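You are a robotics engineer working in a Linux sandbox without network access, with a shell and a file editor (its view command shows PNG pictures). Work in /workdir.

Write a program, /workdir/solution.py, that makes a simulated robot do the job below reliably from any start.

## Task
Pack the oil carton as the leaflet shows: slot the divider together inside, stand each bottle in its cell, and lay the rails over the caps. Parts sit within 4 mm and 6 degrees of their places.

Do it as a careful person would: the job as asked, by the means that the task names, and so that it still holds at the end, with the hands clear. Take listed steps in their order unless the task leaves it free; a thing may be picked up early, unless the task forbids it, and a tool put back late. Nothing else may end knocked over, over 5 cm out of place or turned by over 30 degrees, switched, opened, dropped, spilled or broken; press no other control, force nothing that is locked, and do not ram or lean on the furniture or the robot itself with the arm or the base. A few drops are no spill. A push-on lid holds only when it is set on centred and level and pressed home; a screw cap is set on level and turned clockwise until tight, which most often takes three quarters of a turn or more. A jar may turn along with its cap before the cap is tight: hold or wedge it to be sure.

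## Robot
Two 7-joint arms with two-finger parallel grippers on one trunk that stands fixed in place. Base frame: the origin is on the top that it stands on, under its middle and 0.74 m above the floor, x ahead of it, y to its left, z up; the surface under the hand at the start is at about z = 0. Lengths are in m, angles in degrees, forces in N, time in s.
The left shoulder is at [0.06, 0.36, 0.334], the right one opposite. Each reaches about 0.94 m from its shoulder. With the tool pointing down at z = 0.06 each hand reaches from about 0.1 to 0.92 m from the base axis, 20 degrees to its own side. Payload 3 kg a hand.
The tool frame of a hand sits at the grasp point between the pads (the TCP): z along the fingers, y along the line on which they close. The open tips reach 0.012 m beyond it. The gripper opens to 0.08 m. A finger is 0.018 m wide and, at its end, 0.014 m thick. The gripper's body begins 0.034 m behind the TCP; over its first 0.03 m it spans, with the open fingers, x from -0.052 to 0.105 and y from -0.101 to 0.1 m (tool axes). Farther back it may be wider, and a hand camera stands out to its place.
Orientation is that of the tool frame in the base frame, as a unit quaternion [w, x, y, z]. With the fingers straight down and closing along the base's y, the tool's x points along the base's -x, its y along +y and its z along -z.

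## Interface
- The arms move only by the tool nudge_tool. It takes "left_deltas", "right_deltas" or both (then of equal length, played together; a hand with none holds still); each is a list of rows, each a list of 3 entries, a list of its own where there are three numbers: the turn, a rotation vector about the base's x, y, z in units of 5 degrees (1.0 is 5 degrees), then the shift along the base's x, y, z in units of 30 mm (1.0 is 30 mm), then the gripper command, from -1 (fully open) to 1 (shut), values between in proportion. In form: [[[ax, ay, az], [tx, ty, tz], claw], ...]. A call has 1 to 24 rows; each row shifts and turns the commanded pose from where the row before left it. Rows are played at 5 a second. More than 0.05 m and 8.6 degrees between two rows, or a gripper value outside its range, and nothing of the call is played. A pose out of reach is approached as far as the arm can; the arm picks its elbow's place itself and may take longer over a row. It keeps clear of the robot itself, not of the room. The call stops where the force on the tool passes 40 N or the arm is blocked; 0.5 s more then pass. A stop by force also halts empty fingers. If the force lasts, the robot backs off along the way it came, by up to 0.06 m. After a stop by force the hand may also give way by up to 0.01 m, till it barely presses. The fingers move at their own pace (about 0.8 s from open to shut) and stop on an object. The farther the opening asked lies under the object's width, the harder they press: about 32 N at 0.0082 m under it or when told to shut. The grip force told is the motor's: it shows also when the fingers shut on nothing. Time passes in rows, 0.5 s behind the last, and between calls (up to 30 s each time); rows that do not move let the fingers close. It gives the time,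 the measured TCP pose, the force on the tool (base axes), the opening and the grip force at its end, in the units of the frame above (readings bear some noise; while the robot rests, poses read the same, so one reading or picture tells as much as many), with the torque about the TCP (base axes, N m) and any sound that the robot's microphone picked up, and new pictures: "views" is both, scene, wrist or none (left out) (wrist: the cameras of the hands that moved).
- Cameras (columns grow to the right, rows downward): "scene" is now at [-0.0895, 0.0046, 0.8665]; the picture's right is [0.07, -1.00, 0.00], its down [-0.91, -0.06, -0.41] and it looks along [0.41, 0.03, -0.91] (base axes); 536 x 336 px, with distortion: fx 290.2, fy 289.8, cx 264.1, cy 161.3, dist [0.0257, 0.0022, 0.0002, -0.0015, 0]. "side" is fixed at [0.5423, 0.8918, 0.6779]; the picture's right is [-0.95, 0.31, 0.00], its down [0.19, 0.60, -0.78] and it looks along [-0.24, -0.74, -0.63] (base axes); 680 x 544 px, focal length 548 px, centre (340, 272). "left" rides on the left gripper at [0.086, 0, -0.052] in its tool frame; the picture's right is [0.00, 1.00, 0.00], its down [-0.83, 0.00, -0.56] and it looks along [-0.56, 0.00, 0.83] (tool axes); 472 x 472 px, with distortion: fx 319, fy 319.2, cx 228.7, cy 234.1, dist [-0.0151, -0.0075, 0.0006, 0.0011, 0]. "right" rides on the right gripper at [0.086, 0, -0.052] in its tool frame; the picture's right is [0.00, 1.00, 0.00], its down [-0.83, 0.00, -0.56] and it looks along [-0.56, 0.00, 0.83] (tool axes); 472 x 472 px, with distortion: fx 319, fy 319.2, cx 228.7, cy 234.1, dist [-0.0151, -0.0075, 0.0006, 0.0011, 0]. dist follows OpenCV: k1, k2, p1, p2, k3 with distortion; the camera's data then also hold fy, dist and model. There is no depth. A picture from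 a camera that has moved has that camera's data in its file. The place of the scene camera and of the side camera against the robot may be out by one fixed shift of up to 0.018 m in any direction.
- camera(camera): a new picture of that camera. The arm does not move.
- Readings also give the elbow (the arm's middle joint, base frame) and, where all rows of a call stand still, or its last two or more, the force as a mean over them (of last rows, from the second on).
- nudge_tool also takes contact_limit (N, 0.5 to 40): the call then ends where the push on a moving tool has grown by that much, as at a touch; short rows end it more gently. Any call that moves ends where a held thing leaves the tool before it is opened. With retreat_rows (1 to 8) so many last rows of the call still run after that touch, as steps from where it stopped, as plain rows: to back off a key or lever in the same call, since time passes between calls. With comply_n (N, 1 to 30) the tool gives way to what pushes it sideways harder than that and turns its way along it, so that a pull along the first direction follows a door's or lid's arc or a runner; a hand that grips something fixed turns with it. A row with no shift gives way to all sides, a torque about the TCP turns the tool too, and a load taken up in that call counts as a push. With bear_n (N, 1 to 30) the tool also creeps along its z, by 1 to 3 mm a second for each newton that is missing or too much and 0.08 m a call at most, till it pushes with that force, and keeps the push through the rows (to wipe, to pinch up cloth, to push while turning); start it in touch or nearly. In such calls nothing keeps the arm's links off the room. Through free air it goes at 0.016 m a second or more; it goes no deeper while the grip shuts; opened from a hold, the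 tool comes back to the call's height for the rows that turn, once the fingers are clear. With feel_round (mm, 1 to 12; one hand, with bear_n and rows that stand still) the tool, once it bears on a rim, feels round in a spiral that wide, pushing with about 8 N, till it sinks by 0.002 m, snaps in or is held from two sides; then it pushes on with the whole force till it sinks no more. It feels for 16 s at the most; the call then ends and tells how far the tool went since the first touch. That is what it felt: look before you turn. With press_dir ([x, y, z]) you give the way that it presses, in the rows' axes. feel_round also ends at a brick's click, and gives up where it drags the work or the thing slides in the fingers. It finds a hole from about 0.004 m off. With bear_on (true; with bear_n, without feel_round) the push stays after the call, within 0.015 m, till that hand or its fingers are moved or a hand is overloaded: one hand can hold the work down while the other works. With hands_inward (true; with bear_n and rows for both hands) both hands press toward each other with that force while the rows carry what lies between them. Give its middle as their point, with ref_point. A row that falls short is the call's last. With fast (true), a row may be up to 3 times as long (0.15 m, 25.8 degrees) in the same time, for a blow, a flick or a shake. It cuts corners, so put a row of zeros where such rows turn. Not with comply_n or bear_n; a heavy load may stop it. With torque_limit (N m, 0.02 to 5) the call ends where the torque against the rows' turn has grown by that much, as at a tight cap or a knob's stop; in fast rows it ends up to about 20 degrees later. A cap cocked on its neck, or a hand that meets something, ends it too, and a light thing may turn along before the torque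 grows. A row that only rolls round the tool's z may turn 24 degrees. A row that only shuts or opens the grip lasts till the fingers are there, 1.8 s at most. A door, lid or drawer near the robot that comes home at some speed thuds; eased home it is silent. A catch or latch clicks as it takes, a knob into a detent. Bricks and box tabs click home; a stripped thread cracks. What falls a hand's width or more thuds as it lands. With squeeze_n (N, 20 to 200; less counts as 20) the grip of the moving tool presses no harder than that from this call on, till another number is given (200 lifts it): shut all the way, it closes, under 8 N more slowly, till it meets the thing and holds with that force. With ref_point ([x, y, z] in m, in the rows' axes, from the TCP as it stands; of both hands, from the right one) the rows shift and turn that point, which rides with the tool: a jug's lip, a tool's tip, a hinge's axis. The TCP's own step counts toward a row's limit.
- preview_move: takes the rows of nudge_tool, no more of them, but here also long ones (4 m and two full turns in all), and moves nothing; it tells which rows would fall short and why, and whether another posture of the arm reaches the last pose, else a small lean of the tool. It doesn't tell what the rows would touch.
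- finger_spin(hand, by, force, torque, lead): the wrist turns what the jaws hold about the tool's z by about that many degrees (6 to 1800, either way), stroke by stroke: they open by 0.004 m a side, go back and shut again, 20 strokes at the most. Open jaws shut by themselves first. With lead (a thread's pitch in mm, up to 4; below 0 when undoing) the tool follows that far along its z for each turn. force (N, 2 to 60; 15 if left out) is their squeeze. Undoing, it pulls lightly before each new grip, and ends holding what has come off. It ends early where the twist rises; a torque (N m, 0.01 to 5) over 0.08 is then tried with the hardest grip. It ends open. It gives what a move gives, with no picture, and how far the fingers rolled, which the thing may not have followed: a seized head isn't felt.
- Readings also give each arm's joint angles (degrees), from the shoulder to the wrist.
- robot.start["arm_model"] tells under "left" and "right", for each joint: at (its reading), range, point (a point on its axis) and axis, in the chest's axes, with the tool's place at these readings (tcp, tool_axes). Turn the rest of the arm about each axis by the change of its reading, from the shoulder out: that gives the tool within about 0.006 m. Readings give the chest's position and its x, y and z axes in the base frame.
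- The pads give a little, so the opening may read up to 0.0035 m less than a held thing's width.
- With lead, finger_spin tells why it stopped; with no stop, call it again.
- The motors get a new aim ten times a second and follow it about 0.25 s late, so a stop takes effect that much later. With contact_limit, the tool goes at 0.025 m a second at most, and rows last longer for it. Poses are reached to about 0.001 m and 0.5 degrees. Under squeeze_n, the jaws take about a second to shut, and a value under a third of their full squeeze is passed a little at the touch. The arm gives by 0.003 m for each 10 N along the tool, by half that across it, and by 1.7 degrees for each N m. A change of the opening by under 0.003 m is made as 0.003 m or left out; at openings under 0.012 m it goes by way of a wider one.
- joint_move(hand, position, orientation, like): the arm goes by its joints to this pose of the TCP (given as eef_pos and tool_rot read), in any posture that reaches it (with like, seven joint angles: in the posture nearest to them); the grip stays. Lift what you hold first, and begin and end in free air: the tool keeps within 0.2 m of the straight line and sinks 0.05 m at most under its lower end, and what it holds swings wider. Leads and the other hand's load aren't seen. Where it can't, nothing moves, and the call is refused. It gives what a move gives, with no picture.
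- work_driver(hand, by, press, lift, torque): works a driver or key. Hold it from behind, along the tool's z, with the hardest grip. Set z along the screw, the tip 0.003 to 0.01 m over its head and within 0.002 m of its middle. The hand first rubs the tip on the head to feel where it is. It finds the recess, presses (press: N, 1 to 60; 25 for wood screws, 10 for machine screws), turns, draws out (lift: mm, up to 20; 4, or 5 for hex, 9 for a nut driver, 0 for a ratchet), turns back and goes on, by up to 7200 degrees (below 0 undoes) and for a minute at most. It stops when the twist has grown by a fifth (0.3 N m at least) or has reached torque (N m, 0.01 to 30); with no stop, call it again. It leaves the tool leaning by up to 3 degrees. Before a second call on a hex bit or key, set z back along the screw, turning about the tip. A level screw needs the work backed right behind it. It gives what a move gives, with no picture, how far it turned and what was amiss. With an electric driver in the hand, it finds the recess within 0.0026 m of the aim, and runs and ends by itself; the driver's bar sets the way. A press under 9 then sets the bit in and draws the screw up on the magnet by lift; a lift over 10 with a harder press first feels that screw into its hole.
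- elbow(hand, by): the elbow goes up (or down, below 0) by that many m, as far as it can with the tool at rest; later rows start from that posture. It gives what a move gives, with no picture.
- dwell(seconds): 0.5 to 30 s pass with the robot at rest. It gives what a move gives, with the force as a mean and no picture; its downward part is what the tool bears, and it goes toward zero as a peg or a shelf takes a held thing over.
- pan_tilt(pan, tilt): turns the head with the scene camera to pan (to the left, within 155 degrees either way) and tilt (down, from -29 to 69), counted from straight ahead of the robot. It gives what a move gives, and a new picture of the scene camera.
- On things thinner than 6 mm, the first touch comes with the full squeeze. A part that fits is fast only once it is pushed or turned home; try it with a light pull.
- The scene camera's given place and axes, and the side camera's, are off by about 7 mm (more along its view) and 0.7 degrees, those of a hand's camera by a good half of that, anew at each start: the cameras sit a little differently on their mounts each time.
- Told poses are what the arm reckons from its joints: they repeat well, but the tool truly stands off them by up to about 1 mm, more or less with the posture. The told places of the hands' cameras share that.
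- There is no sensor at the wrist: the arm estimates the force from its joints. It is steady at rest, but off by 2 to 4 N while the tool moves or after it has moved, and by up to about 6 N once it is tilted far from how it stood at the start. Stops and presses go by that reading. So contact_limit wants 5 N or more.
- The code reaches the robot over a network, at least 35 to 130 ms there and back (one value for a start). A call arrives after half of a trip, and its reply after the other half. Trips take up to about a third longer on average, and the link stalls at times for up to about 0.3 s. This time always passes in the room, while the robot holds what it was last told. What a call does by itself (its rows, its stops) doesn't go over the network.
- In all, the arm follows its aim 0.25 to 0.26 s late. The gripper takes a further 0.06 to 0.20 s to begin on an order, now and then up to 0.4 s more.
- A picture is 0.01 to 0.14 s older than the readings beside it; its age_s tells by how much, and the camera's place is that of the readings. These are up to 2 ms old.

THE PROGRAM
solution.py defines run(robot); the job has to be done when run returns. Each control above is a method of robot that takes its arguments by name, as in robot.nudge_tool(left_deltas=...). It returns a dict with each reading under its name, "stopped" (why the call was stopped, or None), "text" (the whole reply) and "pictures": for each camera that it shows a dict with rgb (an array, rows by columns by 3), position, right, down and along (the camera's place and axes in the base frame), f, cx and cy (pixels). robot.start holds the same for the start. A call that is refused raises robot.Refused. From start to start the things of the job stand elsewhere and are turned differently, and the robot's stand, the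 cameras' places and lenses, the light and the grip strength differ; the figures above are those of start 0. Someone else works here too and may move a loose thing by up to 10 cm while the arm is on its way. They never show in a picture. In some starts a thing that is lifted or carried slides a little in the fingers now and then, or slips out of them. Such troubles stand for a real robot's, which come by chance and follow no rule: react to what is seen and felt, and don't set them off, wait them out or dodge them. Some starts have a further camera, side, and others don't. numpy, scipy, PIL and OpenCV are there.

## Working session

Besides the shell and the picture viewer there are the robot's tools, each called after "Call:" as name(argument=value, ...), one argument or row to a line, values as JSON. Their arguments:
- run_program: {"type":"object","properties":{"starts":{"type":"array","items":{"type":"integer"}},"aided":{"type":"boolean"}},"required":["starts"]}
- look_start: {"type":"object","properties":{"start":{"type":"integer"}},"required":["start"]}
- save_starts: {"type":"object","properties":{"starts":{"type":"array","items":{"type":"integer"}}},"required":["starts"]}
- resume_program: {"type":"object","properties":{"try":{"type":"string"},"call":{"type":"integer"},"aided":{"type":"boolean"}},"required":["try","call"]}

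Start 0 reads:
time: 0.0
left_eef_pos: [0.6437, 0.0511, 0.2667]
left_tool_rot: [-0.001, -0.001, 1.0, 0.0]
left_ft_force: [0.0, 0.0, 0.0]
left_ft_torque: [0.0, 0.0, 0.0]
left_opening: 0.08
left_grasp_force: 0.1
left_joint angles: [22.3, 23.0, 6.5, 97.0, -2.9, 60.3, 29.7]
left_elbow: [0.2401, 0.2761, 0.593]
right_eef_pos: [0.4862, -0.4036, 0.3627]
right_tool_rot: [0.0, -0.001, 1.0, 0.0]
right_ft_force: [0.0, 0.0, 0.0]
right_ft_torque: [0.0, 0.0, 0.0]
right_opening: 0.08
right_grasp_force: 0.1
right_joint angles: [-5.0, -22.1, -0.8, 137.2, -0.3, 64.9, -5.7]
right_elbow: [0.0181, -0.3569, 0.6581]
chest position: [-0.0003, 0.0, 0.3339]
chest axes: [[1.0, 0.0004, 0.0], [-0.0004, 1.0, 0.0], [0.0, 0.0, 1.0]]
head pan, tilt: [3.8, 65.7]
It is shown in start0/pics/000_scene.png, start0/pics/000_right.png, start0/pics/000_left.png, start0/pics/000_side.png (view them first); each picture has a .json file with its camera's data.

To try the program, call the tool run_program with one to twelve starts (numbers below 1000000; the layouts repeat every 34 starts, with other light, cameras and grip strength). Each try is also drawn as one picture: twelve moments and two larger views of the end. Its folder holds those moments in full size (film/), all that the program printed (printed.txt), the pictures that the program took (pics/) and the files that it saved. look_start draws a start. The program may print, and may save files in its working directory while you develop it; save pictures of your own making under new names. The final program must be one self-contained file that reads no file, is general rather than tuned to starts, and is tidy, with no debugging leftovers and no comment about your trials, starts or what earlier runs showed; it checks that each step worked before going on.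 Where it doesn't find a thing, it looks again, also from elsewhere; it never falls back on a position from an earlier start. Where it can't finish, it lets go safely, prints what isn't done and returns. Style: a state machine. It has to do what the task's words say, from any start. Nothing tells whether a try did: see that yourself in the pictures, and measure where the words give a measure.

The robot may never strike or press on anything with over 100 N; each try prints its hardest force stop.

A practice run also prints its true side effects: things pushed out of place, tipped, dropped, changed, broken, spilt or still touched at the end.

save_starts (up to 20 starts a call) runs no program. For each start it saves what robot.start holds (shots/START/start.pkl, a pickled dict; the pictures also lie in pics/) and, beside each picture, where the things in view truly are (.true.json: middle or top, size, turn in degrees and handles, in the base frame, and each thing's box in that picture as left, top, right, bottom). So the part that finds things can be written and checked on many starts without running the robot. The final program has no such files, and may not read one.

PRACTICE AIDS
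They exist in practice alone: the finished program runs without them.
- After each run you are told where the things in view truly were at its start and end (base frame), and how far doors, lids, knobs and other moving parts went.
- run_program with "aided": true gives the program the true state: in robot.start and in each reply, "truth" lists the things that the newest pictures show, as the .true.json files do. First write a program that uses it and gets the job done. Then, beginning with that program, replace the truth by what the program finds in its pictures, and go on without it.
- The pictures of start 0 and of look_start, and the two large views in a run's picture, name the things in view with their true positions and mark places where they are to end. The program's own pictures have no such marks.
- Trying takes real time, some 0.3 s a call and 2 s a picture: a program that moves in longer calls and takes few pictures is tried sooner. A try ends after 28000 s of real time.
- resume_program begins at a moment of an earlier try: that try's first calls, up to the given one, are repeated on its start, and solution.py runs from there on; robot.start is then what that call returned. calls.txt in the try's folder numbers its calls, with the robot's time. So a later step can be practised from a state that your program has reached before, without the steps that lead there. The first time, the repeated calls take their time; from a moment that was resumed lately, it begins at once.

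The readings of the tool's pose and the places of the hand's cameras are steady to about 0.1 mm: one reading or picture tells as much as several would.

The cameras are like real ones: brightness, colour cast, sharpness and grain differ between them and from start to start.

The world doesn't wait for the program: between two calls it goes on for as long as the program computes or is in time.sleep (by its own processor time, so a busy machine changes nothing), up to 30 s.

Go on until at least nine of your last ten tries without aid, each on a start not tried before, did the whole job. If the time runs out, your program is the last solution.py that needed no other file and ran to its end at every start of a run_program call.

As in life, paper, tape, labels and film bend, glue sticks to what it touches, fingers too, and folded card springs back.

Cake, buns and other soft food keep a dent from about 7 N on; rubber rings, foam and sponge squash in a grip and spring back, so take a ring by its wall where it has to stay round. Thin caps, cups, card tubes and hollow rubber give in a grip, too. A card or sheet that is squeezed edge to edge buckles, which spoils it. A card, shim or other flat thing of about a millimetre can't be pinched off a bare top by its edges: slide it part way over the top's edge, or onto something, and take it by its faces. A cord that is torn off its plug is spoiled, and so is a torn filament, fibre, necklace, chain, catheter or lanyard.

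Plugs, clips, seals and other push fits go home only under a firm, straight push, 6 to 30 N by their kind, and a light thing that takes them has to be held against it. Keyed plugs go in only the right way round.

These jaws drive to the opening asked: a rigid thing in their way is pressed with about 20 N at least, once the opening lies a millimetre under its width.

```bash
cd /workdir; ls -laR . | head -50; cat start0/pics/*.json; nproc; free -g; python3 -V
```

```text
.:
total 16
drwxr-xr-x  4 agent agent 4096 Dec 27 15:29 .
drwxr-xr-x 22 root  root  4096 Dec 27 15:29 ..
drwxr-xr-x  2 agent agent 4096 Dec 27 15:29 pics
drwxr-xr-x  3 agent agent 4096 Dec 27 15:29 start0

./pics:
total 8
drwxr-xr-x 2 agent agent 4096 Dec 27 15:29 .
drwxr-xr-x 4 agent agent 4096 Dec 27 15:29 ..

./start0:
total 12
drwxr-xr-x 3 agent agent 4096 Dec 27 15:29 .
drwxr-xr-x 4 agent agent 4096 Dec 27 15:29 ..
drwxr-xr-x 2 agent agent 4096 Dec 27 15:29 pics

./start0/pics:
total 1212
drwxr-xr-x 2 agent agent   4096 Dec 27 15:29 .
drwxr-xr-x 3 agent agent   4096 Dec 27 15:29 ..
-rw-r--r-- 1 agent agent    273 Jan  1  1970 000_left.json
-rw-r--r-- 1 agent agent 284343 Jan  1  1970 000_left.png
-rw-r--r-- 1 agent agent    275 Jan  1  1970 000_right.json
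-rw-r--r-- 1 agent agent 253841 Jan  1  1970 000_right.png
-rw-r--r-- 1 agent agent    275 Jan  1  1970 000_scene.json
-rw-r--r-- 1 agent agent 227124 Jan  1  1970 000_scene.png
-rw-r--r-- 1 agent agent    197 Jan  1  1970 000_side.json
-rw-r--r-- 1 agent agent 442857 Jan  1  1970 000_side.png
{"position": [0.5581, 0.0515, 0.3191], "right": [-0.0025, 1.0, 0.0002], "down": [0.8276, 0.002, 0.5613], "along": [0.5613, 0.0015, -0.8276], "f": 319.0, "cx": 228.7, "cy": 234.1, "fy": 319.2, "dist": [-0.0151, -0.0075, 0.0006, 0.0011, 0], "model": "radial", "age_s": 0.116}{"position": [0.3994, -0.4034, 0.4141], "right": [-0.0028, 1.0, 0.0007], "down": [0.8267, 0.0018, 0.5627], "along": [0.5627, 0.0021, -0.8267], "f": 319.0, "cx": 228.7, "cy": 234.1, "fy": 319.2, "dist": [-0.0151, -0.0075, 0.0006, 0.0011, 0], "model": "radial", "age_s": 0.091}{"position": [-0.0895, 0.0046, 0.8665], "right": [0.067, -0.9978, 0.0], "down": [-0.9091, -0.061, -0.4121], "along": [0.4112, 0.0276, -0.9111], "f": 290.2, "cx": 264.1, "cy": 161.3, "fy": 289.8, "dist": [0.0257, 0.0022, 0.0002, -0.0015, 0], "model": "radial", "age_s": 0.109}{"position": [0.5423, 0.8918, 0.6779], "right": [-0.9514, 0.3079, 0.0], "down": [0.1943, 0.6004, -0.7758], "along": [-0.2389, -0.7381, -0.631], "f": 548.4, "cx": 340.0, "cy": 272.0, "age_s": 0.092}2
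               total        used        free      shared  buff/cache   available
Mem:               3           0           3           0           0           3
Swap:              0           0           0
Python 3.13.15
```

View /workdir/start0/pics/000_scene.png

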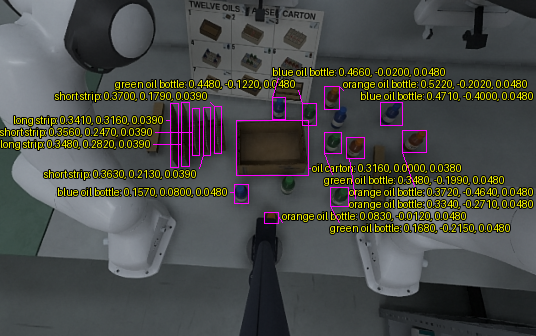

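View /workdir/start0/pics/000_right.png

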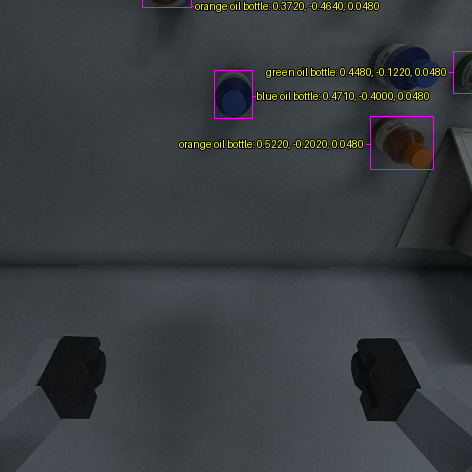

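View /workdir/start0/pics/000_left.png

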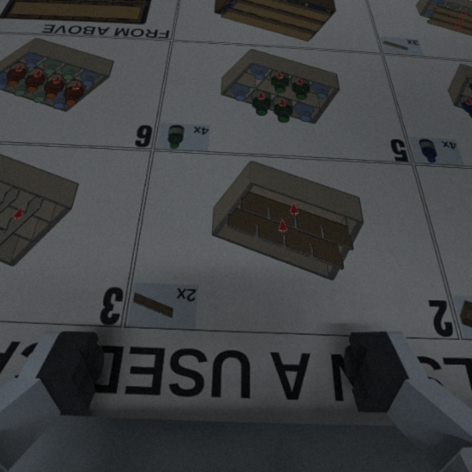

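View /workdir/start0/pics/000_side.png

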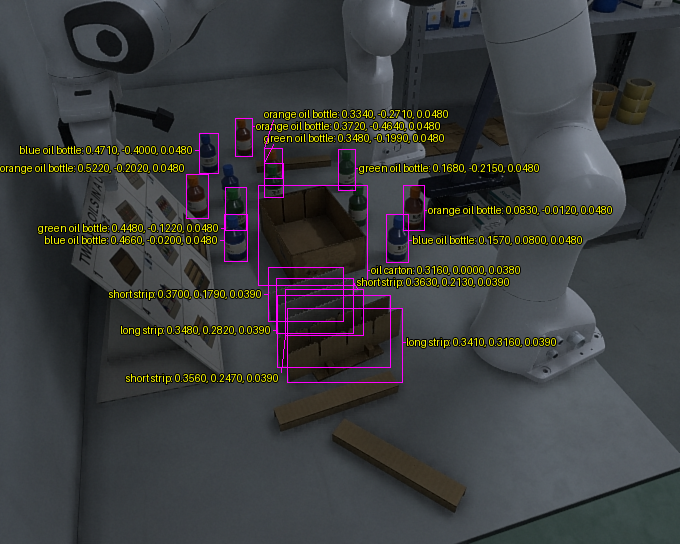

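Call:
save_starts(
  starts=[0,1,2,3,4,5,6,7,8,9,10,11,12,13,14,15,16,17,18,19],
)

```text
shots/0: start.pkl, pics/000_scene.true.json, pics/000_right.true.json, pics/000_left.true.json, pics/000_side.true.json
shots/1: start.pkl, pics/000_scene.true.json, pics/000_right.true.json, pics/000_left.true.json, pics/000_side.true.json
shots/2: start.pkl, pics/000_scene.true.json, pics/000_right.true.json, pics/000_left.true.json, pics/000_side.true.json
shots/3: start.pkl, pics/000_scene.true.json, pics/000_right.true.json, pics/000_left.true.json, pics/000_side.true.json
shots/4: start.pkl, pics/000_scene.true.json, pics/000_right.true.json, pics/000_left.true.json, pics/000_side.true.json
shots/5: start.pkl, pics/000_scene.true.json, pics/000_right.true.json, pics/000_left.true.json, pics/000_side.true.json
shots/6: start.pkl, pics/000_scene.true.json, pics/000_right.true.json, pics/000_left.true.json, pics/000_side.true.json
shots/7: start.pkl, pics/000_scene.true.json, pics/000_right.true.json, pics/000_left.true.json, pics/000_side.true.json
shots/8: start.pkl, pics/000_scene.true.json, pics/000_right.true.json, pics/000_left.true.json, pics/000_side.true.json
shots/9: start.pkl, pics/000_scene.true.json, pics/000_right.true.json, pics/000_left.true.json, pics/000_side.true.json
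shots/10: start.pkl, pics/000_scene.true.json, pics/000_right.true.json, pics/000_left.true.json, pics/000_side.true.json
shots/11: start.pkl, pics/000_scene.true.json, pics/000_right.true.json, pics/000_left.true.json, pics/000_side.true.json
shots/12: start.pkl, pics/000_scene.true.json, pics/000_right.true.json, pics/000_left.true.json, pics/000_side.true.json
shots/13: start.pkl, pics/000_scene.true.json, pics/000_right.true.json, pics/000_left.true.json, pics/000_side.true.json
shots/14: start.pkl, pics/000_scene.true.json, pics/000_right.true.json, pics/000_left.true.json, pics/000_side.true.json
shots/15: start.pkl, pics/000_scene.true.json, pics/000_right.true.json, pics/000_left.true.json, pics/000_side.true.json
shots/16: start.pkl, pics/000_scene.true.json, pics/000_right.true.json, pics/000_left.true.json, pics/000_side.true.json
shots/17: start.pkl, pics/000_scene.true.json, pics/000_right.true.json, pics/000_left.true.json, pics/000_side.true.json
shots/18: start.pkl, pics/000_scene.true.json, pics/000_right.true.json, pics/000_left.true.json, pics/000_side.true.json
shots/19: start.pkl, pics/000_scene.true.json, pics/000_right.true.json, pics/000_left.true.json, pics/000_side.true.json
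```

Call:
save_starts(
  starts=[20,21,22,23,24,25,26,27,28,29,30,31,32,33],
)

```text
shots/20: start.pkl, pics/000_scene.true.json, pics/000_right.true.json, pics/000_left.true.json, pics/000_side.true.json
shots/21: start.pkl, pics/000_scene.true.json, pics/000_right.true.json, pics/000_left.true.json, pics/000_side.true.json
shots/22: start.pkl, pics/000_scene.true.json, pics/000_right.true.json, pics/000_left.true.json, pics/000_side.true.json
shots/23: start.pkl, pics/000_scene.true.json, pics/000_right.true.json, pics/000_left.true.json, pics/000_side.true.json
shots/24: start.pkl, pics/000_scene.true.json, pics/000_right.true.json, pics/000_left.true.json, pics/000_side.true.json
shots/25: start.pkl, pics/000_scene.true.json, pics/000_right.true.json, pics/000_left.true.json, pics/000_side.true.json
shots/26: start.pkl, pics/000_scene.true.json, pics/000_right.true.json, pics/000_left.true.json, pics/000_side.true.json
shots/27: start.pkl, pics/000_scene.true.json, pics/000_right.true.json, pics/000_left.true.json, pics/000_side.true.json
shots/28: start.pkl, pics/000_scene.true.json, pics/000_right.true.json, pics/000_left.true.json, pics/000_side.true.json
shots/29: start.pkl, pics/000_scene.true.json, pics/000_right.true.json, pics/000_left.true.json, pics/000_side.true.json
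shots/30: start.pkl, pics/000_scene.true.json, pics/000_right.true.json, pics/000_left.true.json, pics/000_side.true.json
shots/31: start.pkl, pics/000_scene.true.json, pics/000_right.true.json, pics/000_left.true.json, pics/000_side.true.json
shots/32: start.pkl, pics/000_scene.true.json, pics/000_right.true.json, pics/000_left.true.json, pics/000_side.true.json
shots/33: start.pkl, pics/000_scene.true.json, pics/000_right.true.json, pics/000_left.true.json, pics/000_side.true.json
```

```bash
cd /workdir; ls -R shots/0; for f in shots/0/pics/*.true.json; do echo $f; cat $f; echo; done; python3 -c "
import pickle
d=pickle.load(open('shots/0/start.pkl','rb'))
for k,v in d.items():
    if k=='pictures':
        for c,p in v.items(): print(c,{a:(b if a!='rgb' else b.shape) for a,b in p.items()})
    else: print(k,':',v)
"
```

```text
shots/0:
pics
start.pkl

shots/0/pics:
000_left.json
000_left.png
000_left.true.json
000_right.json
000_right.png
000_right.true.json
000_scene.json
000_scene.png
000_scene.true.json
000_side.json
000_side.png
000_side.true.json
shots/0/pics/000_left.true.json
{"time_s": 0.0, "things": [{"name": "oil carton", "centre": [0.316, 0.0, 0.038], "size": [0.213, 0.152, 0.076], "yaw": -84.0, "tilt": 0, "foot_top_z": [0.0, 0.076]}, {"name": "short strip", "centre": [0.37, 0.179, 0.039], "size": [0.144, 0.003, 0.062], "yaw": -168.0, "tilt": 0, "foot_top_z": [0.008, 0.07]}, {"name": "short strip", "centre": [0.363, 0.213, 0.039], "size": [0.144, 0.003, 0.062], "yaw": -168.0, "tilt": 0, "foot_top_z": [0.008, 0.07]}, {"name": "short strip", "centre": [0.356, 0.247, 0.039], "size": [0.144, 0.003, 0.062], "yaw": -168.0, "tilt": 0, "foot_top_z": [0.008, 0.07]}, {"name": "long strip", "centre": [0.348, 0.282, 0.039], "size": [0.205, 0.003, 0.062], "yaw": -168.0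, "tilt": 0, "foot_top_z": [0.008, 0.07]}, {"name": "long strip", "centre": [0.341, 0.316, 0.039], "size": [0.205, 0.003, 0.062], "yaw": -168.0, "tilt": 0, "foot_top_z": [0.008, 0.07]}, {"name": "blue oil bottle", "centre": [0.157, 0.08, 0.048], "size": [0.04, 0.04, 0.095], "yaw": 99.0, "tilt": 0, "foot_top_z": [0.0, 0.095]}, {"name": "green oil bottle", "centre": [0.348, -0.199, 0.048], "size": [0.04, 0.04, 0.095], "yaw": -86.0, "tilt": 0, "foot_top_z": [0.0, 0.095]}, {"name": "green oil bottle", "centre": [0.448, -0.122, 0.048], "size": [0.04, 0.04, 0.095], "yaw": -63.0, "tilt": 0, "foot_top_z": [0.0, 0.095]}, {"name": "blue oil bottle", "centre": [0.471, -0.4, 0.048], "size": [0.04, 0.04, 0.095], "yaw": -91.0, "tilt": 0, "foot_top_z": [0.0, 0.095]}, {"name": "orange oil bottle", "centre": [0.083, -0.012, 0.048], "size": [0.04, 0.04, 0.095], "yaw": 93.0, "tilt": 0, "foot_top_z": [0.0, 0.095]}, {"name": "orange oil bottle", "centre": [0.372, -0.464, 0.048], "size": [0.04, 0.04, 0.095], "yaw": 173.0, "tilt": 0, "foot_top_z": [0.0, 0.095]}, {"name": "orange oil bottle", "centre": [0.334, -0.271, 0.048], "size": [0.04, 0.04, 0.095], "yaw": -41.0, "tilt": 0, "foot_top_z": [0.0, 0.095]}, {"name": "orange oil bottle", "centre": [0.522, -0.202, 0.048], "size": [0.04, 0.04, 0.095], "yaw": -155.0, "tilt": 0, "foot_top_z": [0.0, 0.095]}, {"name": "blue oil bottle", "centre": [0.466, -0.02, 0.048], "size": [0.04, 0.04, 0.095], "yaw": 20.0, "tilt": 0, "foot_top_z": [0.0, 0.095]}, {"name": "green oil bottle", "centre": [0.168, -0.215, 0.048], "size": [0.04, 0.04, 0.095], "yaw": 112.0, "tilt": 0, "foot_top_z": [0.0, 0.095]}]}
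shots/0/pics/000_right.true.json
{"time_s": 0.0, "things": [{"name": "oil carton", "centre": [0.316, 0.0, 0.038], "size": [0.213, 0.152, 0.076], "yaw": -84.0, "tilt": 0, "foot_top_z": [0.0, 0.076]}, {"name": "short strip", "centre": [0.37, 0.179, 0.039], "size": [0.144, 0.003, 0.062], "yaw": -168.0, "tilt": 0, "foot_top_z": [0.008, 0.07]}, {"name": "short strip", "centre": [0.363, 0.213, 0.039], "size": [0.144, 0.003, 0.062], "yaw": -168.0, "tilt": 0, "foot_top_z": [0.008, 0.07]}, {"name": "short strip", "centre": [0.356, 0.247, 0.039], "size": [0.144, 0.003, 0.062], "yaw": -168.0, "tilt": 0, "foot_top_z": [0.008, 0.07]}, {"name": "long strip", "centre": [0.348, 0.282, 0.039], "size": [0.205, 0.003, 0.062], "yaw": -168.0, "tilt": 0, "foot_top_z": [0.008, 0.07]}, {"name": "long strip", "centre": [0.341, 0.316, 0.039], "size": [0.205, 0.003, 0.062], "yaw": -168.0, "tilt": 0, "foot_top_z": [0.008, 0.07]}, {"name": "blue oil bottle", "centre": [0.157, 0.08, 0.048], "size": [0.04, 0.04, 0.095], "yaw": 99.0, "tilt": 0, "foot_top_z": [0.0, 0.095]}, {"name": "green oil bottle", "centre": [0.348, -0.199, 0.048], "size": [0.04, 0.04, 0.095], "yaw": -86.0, "tilt": 0, "foot_top_z": [0.0, 0.095]}, {"name": "green oil bottle", "centre": [0.448, -0.122, 0.048], "size": [0.04, 0.04, 0.095], "yaw": -63.0, "tilt": 0, "foot_top_z": [0.0, 0.095], "box": [453, 51, 476, 93]}, {"name": "blue oil bottle", "centre": [0.471, -0.4, 0.048], "size": [0.04, 0.04, 0.095], "yaw": -91.0, "tilt": 0, "foot_top_z": [0.0, 0.095], "box": [214, 70, 252, 118]}, {"name": "orange oil bottle", "centre": [0.083, -0.012, 0.048], "size": [0.04, 0.04, 0.095], "yaw": 93.0, "tilt": 0, "foot_top_z": [0.0, 0.095]}, {"name": "orange oil bottle", "centre": [0.372, -0.464, 0.048], "size": [0.04, 0.04, 0.095], "yaw": 173.0,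 "tilt": 0, "foot_top_z": [0.0, 0.095], "box": [142, -13, 191, 7]}, {"name": "orange oil bottle", "centre": [0.334, -0.271, 0.048], "size": [0.04, 0.04, 0.095], "yaw": -41.0, "tilt": 0, "foot_top_z": [0.0, 0.095]}, {"name": "orange oil bottle", "centre": [0.522, -0.202, 0.048], "size": [0.04, 0.04, 0.095], "yaw": -155.0, "tilt": 0, "foot_top_z": [0.0, 0.095], "box": [370, 116, 433, 169]}, {"name": "blue oil bottle", "centre": [0.466, -0.02, 0.048], "size": [0.04, 0.04, 0.095], "yaw": 20.0, "tilt": 0, "foot_top_z": [0.0, 0.095]}, {"name": "green oil bottle", "centre": [0.168, -0.215, 0.048], "size": [0.04, 0.04, 0.095], "yaw": 112.0, "tilt": 0, "foot_top_z": [0.0, 0.095]}]}
shots/0/pics/000_scene.true.json
{"time_s": 0.0, "things": [{"name": "oil carton", "centre": [0.316, 0.0, 0.038], "size": [0.213, 0.152, 0.076], "yaw": -84.0, "tilt": 0, "foot_top_z": [0.0, 0.076], "box": [236, 120, 308, 175]}, {"name": "short strip", "centre": [0.37, 0.179, 0.039], "size": [0.144, 0.003, 0.062], "yaw": -168.0, "tilt": 0, "foot_top_z": [0.008, 0.07], "box": [214, 106, 221, 153]}, {"name": "short strip", "centre": [0.363, 0.213, 0.039], "size": [0.144, 0.003, 0.062], "yaw": -168.0, "tilt": 0, "foot_top_z": [0.008, 0.07], "box": [203, 107, 210, 155]}, {"name": "short strip", "centre": [0.356, 0.247, 0.039], "size": [0.144, 0.003, 0.062], "yaw": -168.0, "tilt": 0, "foot_top_z": [0.008, 0.07], "box": [192, 108, 199, 155]}, {"name": "long strip", "centre": [0.348, 0.282, 0.039], "size": [0.205, 0.003, 0.062], "yaw": -168.0, "tilt": 0, "foot_top_z": [0.008, 0.07], "box": [181, 102, 189, 166]}, {"name": "long strip", "centre": [0.341, 0.316, 0.039], "size": [0.205, 0.003, 0.062], "yaw": -168.0, "tilt": 0, "foot_top_z": [0.008, 0.07], "box": [170, 103, 178, 167]}, {"name": "blue oil bottle", "centre":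 [0.157, 0.08, 0.048], "size": [0.04, 0.04, 0.095], "yaw": 99.0, "tilt": 0, "foot_top_z": [0.0, 0.095], "box": [234, 184, 248, 203]}, {"name": "green oil bottle", "centre": [0.348, -0.199, 0.048], "size": [0.04, 0.04, 0.095], "yaw": -86.0, "tilt": 0, "foot_top_z": [0.0, 0.095], "box": [324, 132, 341, 153]}, {"name": "green oil bottle", "centre": [0.448, -0.122, 0.048], "size": [0.04, 0.04, 0.095], "yaw": -63.0, "tilt": 0, "foot_top_z": [0.0, 0.095], "box": [302, 103, 316, 125]}, {"name": "blue oil bottle", "centre": [0.471, -0.4, 0.048], "size": [0.04, 0.04, 0.095], "yaw": -91.0, "tilt": 0, "foot_top_z": [0.0, 0.095], "box": [380, 102, 402, 125]}, {"name": "orange oil bottle", "centre": [0.083, -0.012, 0.048], "size": [0.04, 0.04, 0.095], "yaw": 93.0, "tilt": 0, "foot_top_z": [0.0, 0.095], "box": [264, 212, 278, 223]}, {"name": "orange oil bottle", "centre": [0.372, -0.464, 0.048], "size": [0.04, 0.04, 0.095], "yaw": 173.0, "tilt": 0, "foot_top_z": [0.0, 0.095], "box": [402, 130, 426, 152]}, {"name": "orange oil bottle", "centre": [0.334, -0.271, 0.048], "size": [0.04, 0.04, 0.095], "yaw": -41.0, "tilt": 0, "foot_top_z": [0.0, 0.095], "box": [346, 137, 364, 158]}, {"name": "orange oil bottle", "centre": [0.522, -0.202, 0.048], "size": [0.04, 0.04, 0.095], "yaw": -155.0, "tilt": 0, "foot_top_z": [0.0, 0.095], "box": [324, 86, 339, 109]}, {"name": "blue oil bottle", "centre": [0.466, -0.02, 0.048], "size": [0.04, 0.04, 0.095], "yaw": 20.0, "tilt": 0, "foot_top_z": [0.0, 0.095], "box": [272, 97, 285, 119]}, {"name": "green oil bottle", "centre": [0.168, -0.215, 0.048], "size": [0.04, 0.04, 0.095], "yaw": 112.0, "tilt": 0, "foot_top_z": [0.0, 0.095], "box": [330, 187, 348, 206]}]}
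shots/0/pics/000_side.true.json
{"time_s": 0.0, "things": [{"name": "oil carton", "centre": [0.316, 0.0, 0.038], "size": [0.213, 0.152, 0.076], "yaw": -84.0, "tilt": 0, "foot_top_z": [0.0, 0.076], "box": [258, 185, 367, 285]}, {"name": "short strip", "centre": [0.37, 0.179, 0.039], "size": [0.144, 0.003, 0.062], "yaw": -168.0, "tilt": 0, "foot_top_z": [0.008, 0.07], "box": [268, 267, 343, 321]}, {"name": "short strip", "centre": [0.363, 0.213, 0.039], "size": [0.144, 0.003, 0.062], "yaw": -168.0, "tilt": 0, "foot_top_z": [0.008, 0.07], "box": [276, 278, 353, 333]}, {"name": "short strip", "centre": [0.356, 0.247, 0.039], "size": [0.144, 0.003, 0.062], "yaw": -168.0, "tilt": 0, "foot_top_z": [0.008, 0.07], "box": [285, 289, 363, 335]}, {"name": "long strip", "centre": [0.348, 0.282, 0.039], "size": [0.205, 0.003, 0.062], "yaw": -168.0, "tilt": 0, "foot_top_z": [0.008, 0.07], "box": [277, 295, 390, 367]}, {"name": "long strip", "centre": [0.341, 0.316, 0.039], "size": [0.205, 0.003, 0.062], "yaw": -168.0, "tilt": 0, "foot_top_z": [0.008, 0.07], "box": [287, 308, 402, 382]}, {"name": "blue oil bottle", "centre": [0.157, 0.08, 0.048], "size": [0.04, 0.04, 0.095], "yaw": 99.0, "tilt": 0, "foot_top_z": [0.0, 0.095], "box": [386, 214, 408, 262]}, {"name": "green oil bottle", "centre": [0.348, -0.199, 0.048], "size": [0.04, 0.04, 0.095], "yaw": -86.0, "tilt": 0, "foot_top_z": [0.0, 0.095], "box": [264, 163, 283, 197]}, {"name": "green oil bottle", "centre": [0.448, -0.122, 0.048], "size": [0.04, 0.04, 0.095], "yaw": -63.0, "tilt": 0, "foot_top_z": [0.0, 0.095], "box": [225, 187, 246, 230]}, {"name": "blue oil bottle", "centre": [0.471, -0.4, 0.048], "size": [0.04, 0.04, 0.095], "yaw": -91.0, "tilt": 0, "foot_top_z": [0.0, 0.095], "box": [199, 133, 218, 173]}, {"name": "orange oil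 bottle", "centre": [0.083, -0.012, 0.048], "size": [0.04, 0.04, 0.095], "yaw": 93.0, "tilt": 0, "foot_top_z": [0.0, 0.095], "box": [403, 185, 424, 230]}, {"name": "orange oil bottle", "centre": [0.372, -0.464, 0.048], "size": [0.04, 0.04, 0.095], "yaw": 173.0, "tilt": 0, "foot_top_z": [0.0, 0.095], "box": [235, 118, 252, 156]}, {"name": "orange oil bottle", "centre": [0.334, -0.271, 0.048], "size": [0.04, 0.04, 0.095], "yaw": -41.0, "tilt": 0, "foot_top_z": [0.0, 0.095], "box": [264, 148, 282, 178]}, {"name": "orange oil bottle", "centre": [0.522, -0.202, 0.048], "size": [0.04, 0.04, 0.095], "yaw": -155.0, "tilt": 0, "foot_top_z": [0.0, 0.095], "box": [186, 174, 208, 218]}, {"name": "blue oil bottle", "centre": [0.466, -0.02, 0.048], "size": [0.04, 0.04, 0.095], "yaw": 20.0, "tilt": 0, "foot_top_z": [0.0, 0.095], "box": [224, 214, 247, 261]}, {"name": "green oil bottle", "centre": [0.168, -0.215, 0.048], "size": [0.04, 0.04, 0.095], "yaw": 112.0, "tilt": 0, "foot_top_z": [0.0, 0.095], "box": [338, 149, 355, 190]}]}
stopped : None
text : time: 0.0
left_eef_pos: [0.6437, 0.0511, 0.2667]
left_tool_rot: [-0.001, -0.001, 1.0, 0.0]
left_ft_force: [0.0, 0.0, 0.0]
left_ft_torque: [0.0, 0.0, 0.0]
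left_opening: 0.08
left_grasp_force: 0.1
left_joint angles: [22.3, 23.0, 6.5, 97.0, -2.9, 60.3, 29.7]
left_elbow: [0.2401, 0.2761, 0.593]
right_eef_pos: [0.4862, -0.4036, 0.3627]
right_tool_rot: [0.0, -0.001, 1.0, 0.0]
right_ft_force: [0.0, 0.0, 0.0]
right_ft_torque: [0.0, 0.0, 0.0]
right_opening: 0.08
right_grasp_force: 0.1
right_joint angles: [-5.0, -22.1, -0.8, 137.2, -0.3, 64.9, -5.7]
right_elbow: [0.0181, -0.3569, 0.6581]
chest position: [-0.0003, 0.0, 0.3339]
chest axes: [[1.0, 0.0004, 0.0], [-0.0004, 1.0, 0.0], [0.0, 0.0, 1.0]]
head pan, tilt: [3.8, 65.7]
time : 0.0
left_eef_pos : [0.6437, 0.0511, 0.2667]
left_tool_rot : [-0.001, -0.001, 1.0, 0.0]
left_ft_force : [0.0, 0.0, 0.0]
left_ft_torque : [0.0, 0.0, 0.0]
left_opening : 0.08
left_grasp_force : 0.1
left_joint angles : [22.3, 23.0, 6.5, 97.0, -2.9, 60.3, 29.7]
left_elbow : [0.2401, 0.2761, 0.593]
right_eef_pos : [0.4862, -0.4036, 0.3627]
right_tool_rot : [0.0, -0.001, 1.0, 0.0]
right_ft_force : [0.0, 0.0, 0.0]
right_ft_torque : [0.0, 0.0, 0.0]
right_opening : 0.08
right_grasp_force : 0.1
right_joint angles : [-5.0, -22.1, -0.8, 137.2, -0.3, 64.9, -5.7]
right_elbow : [0.0181, -0.3569, 0.6581]
chest position : [-0.0003, 0.0, 0.3339]
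chest axes : [[1.0, 0.0004, 0.0], [-0.0004, 1.0, 0.0], [0.0, 0.0, 1.0]]
head pan, tilt : [3.8, 65.7]
scene {'position': array([-0.0895,  0.0046,  0.8665]), 'right': array([ 0.067 , -0.9978,  0.    ]), 'down': array([-0.9091, -0.061 , -0.4121]), 'along': array([ 0.4112,  0.0276, -0.9111]), 'f': 290.2, 'cx': 264.1, 'cy': 161.3, 'fy': 289.8, 'dist': array([ 0.0257,  0.0022,  0.0002, -0.0015,  0.    ]), 'model': 'radial', 'age_s': 0.109, 'rgb': (336, 536, 3)}
right {'position': array([ 0.3994, -0.4034,  0.4141]), 'right': array([-2.8e-03,  1.0e+00,  7.0e-04]), 'down': array([0.8267, 0.0018, 0.5627]), 'along': array([ 0.5627,  0.0021, -0.8267]), 'f': 319.0, 'cx': 228.7, 'cy': 234.1, 'fy': 319.2, 'dist': array([-0.0151, -0.0075,  0.0006,  0.0011,  0.    ]), 'model': 'radial', 'age_s': 0.091, 'rgb': (472, 472, 3)}
left {'position': array([0.5581, 0.0515, 0.3191]), 'right': array([-2.5e-03,  1.0e+00,  2.0e-04]), 'down': array([0.8276, 0.002 , 0.5613]), 'along': array([ 0.5613,  0.0015, -0.8276]), 'f': 319.0, 'cx': 228.7, 'cy': 234.1, 'fy': 319.2, 'dist': array([-0.0151, -0.0075,  0.0006,  0.0011,  0.    ]), 'model': 'radial', 'age_s': 0.116, 'rgb': (472, 472, 3)}
side {'position': array([0.5423, 0.8918, 0.6779]), 'right': array([-0.9514,  0.3079,  0.    ]), 'down': array([ 0.1943,  0.6004, -0.7758]), 'along': array([-0.2389, -0.7381, -0.631 ]), 'f': 548.4, 'cx': 340.0, 'cy': 272.0, 'age_s': 0.092, 'rgb': (544, 680, 3)}
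arm_model : {'left': {'at': [22.27, 22.97, 6.47, 96.99, -2.85, 60.28, 29.7], 'range': [[-164.0, 164.0], [-99.0, 99.0], [-164.0, 164.0], [6.0, 174.0], [-164.0, 164.0], [-33.0, 179.0], [-209.0, 119.0]], 'point': [[0.06, 0.36, 0.0], [0.06, 0.36, 0.0], [0.1741, 0.3133, 0.291], [0.2404, 0.276, 0.259], [0.5676, 0.0944, 0.1397], [0.5676, 0.0944, 0.1397], [0.6439, 0.0509, 0.0326]], 'axis': [[0.0, 0.0, -1.0], [0.379, 0.9254, 0.0], [-0.3611, 0.1479, -0.9207], [0.4726, 0.8802, -0.044], [-0.754, 0.4297, 0.4969], [0.4947, 0.8691, -0.0008], [0.0016, 0.0, 1.0]], 'slides': [False, False, False, False, False, False, False], 'tcp': [0.6438, 0.0509, -0.0674], 'tool_axes': [[-1.0, -0.0009, 0.0016], [-0.0009, 1.0, 0.0], [-0.0016, 0.0, -1.0]]}, 'right': {'at': [-5.03, -22.08, -0.75, 137.18, -0.28, 64.9, -5.68], 'range': [[-164.0, 164.0], [-99.0, 99.0], [-164.0, 164.0], [6.0, 174.0], [-164.0, 164.0], [-33.0, 179.0], [-209.0, 119.0]], 'point': [[0.06, -0.36, 0.0], [0.06, -0.36, 0.0], [-0.0583, -0.3496, 0.2929], [0.0177, -0.3574, 0.3239], [0.3986, -0.3951, 0.2357], [0.3986, -0.3951, 0.2357], [0.4862, -0.4037, 0.1287]], 'axis': [[0.0, 0.0, 1.0], [0.0877, 0.9962, 0.0], [-0.3745, 0.033, 0.9267], [0.0998, 0.995, 0.005], [0.9013, -0.0883, -0.4242], [0.0977, 0.9952, 0.0005], [0.0, 0.0005, -1.0]], 'slides': [False, False, False, False, False, False, False], 'tcp': [0.4862, -0.4036, 0.0287], 'tool_axes': [[-1.0, -0.0013, 0.0], [-0.0013, 1.0, 0.0005], [0.0, 0.0005, -1.0]]}}
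```

```bash
cd /workdir; mkdir -p v; cat > util.py <<'E'
import pickle, json, numpy as np, cv2
from PIL import Image
def st(i): return pickle.load(open(f'/workdir/shots/{i}/start.pkl','rb'))
def tr(i): return json.load(open(f'/workdir/shots/{i}/pics/000_scene.true.json'))['things']
def bright(im,g=None):
    im=im.astype(np.float32)
    if g is None: g=235/np.percentile(im,99.5)
    return np.clip(255*(np.clip(im*g/255,0,1))**0.8,0,255).astype(np.uint8)
def save(name,im,s=1):
    if s!=1: im=cv2.resize(im,None,fx=s,fy=s,interpolation=cv2.INTER_CUBIC)
    Image.fromarray(im).save('/workdir/v/'+name+'.png')
E
python3 -c "
from util import *
d=st(0)
save('a',bright(d['pictures']['scene']['rgb']),3)
save('b',bright(d['pictures']['side']['rgb']),2.5)
save('c',bright(d['pictures']['left']['rgb'][::-1,::-1]),2.5)
for i in range(34):
    d=st(i); T=tr(i)
    from collections import Counter
    print(i,list(d['pictures']),d['head pan, tilt'],np.round(d['pictures']['scene']['position'],2),d['pictures']['scene']['rgb'].shape,d['pictures']['scene']['f'],d['pictures']['left']['rgb'].shape,d['pictures']['left']['f'],d['left_eef_pos'],d['right_eef_pos'])
    print('   ',dict(Counter((t['name'],tuple(t['size'])) for t in T)))
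"
```

```text
0 ['scene', 'right', 'left', 'side'] [3.8, 65.7] [-0.09  0.    0.87] (336, 536, 3) 290.2 (472, 472, 3) 319.0 [0.6437, 0.0511, 0.2667] [0.4862, -0.4036, 0.3627]
    {('oil carton', (0.213, 0.152, 0.076)): 1, ('short strip', (0.144, 0.003, 0.062)): 3, ('long strip', (0.205, 0.003, 0.062)): 2, ('blue oil bottle', (0.04, 0.04, 0.095)): 3, ('green oil bottle', (0.04, 0.04, 0.095)): 3, ('orange oil bottle', (0.04, 0.04, 0.095)): 4}Traceback (most recent call last):
  File "<string>", line 10, in <module>
    print(i,list(d['pictures']),d['head pan, tilt'],np.round(d['pictures']['scene']['position'],2),d['pictures']['scene']['rgb'].shape,d['pictures']['scene']['f'],d['pictures']['left']['rgb'].shape,d['pictures']['left']['f'],d['left_eef_pos'],d['right_eef_pos'])
                                ~^^^^^^^^^^^^^^^^^^
KeyError: 'head pan, tilt'
```

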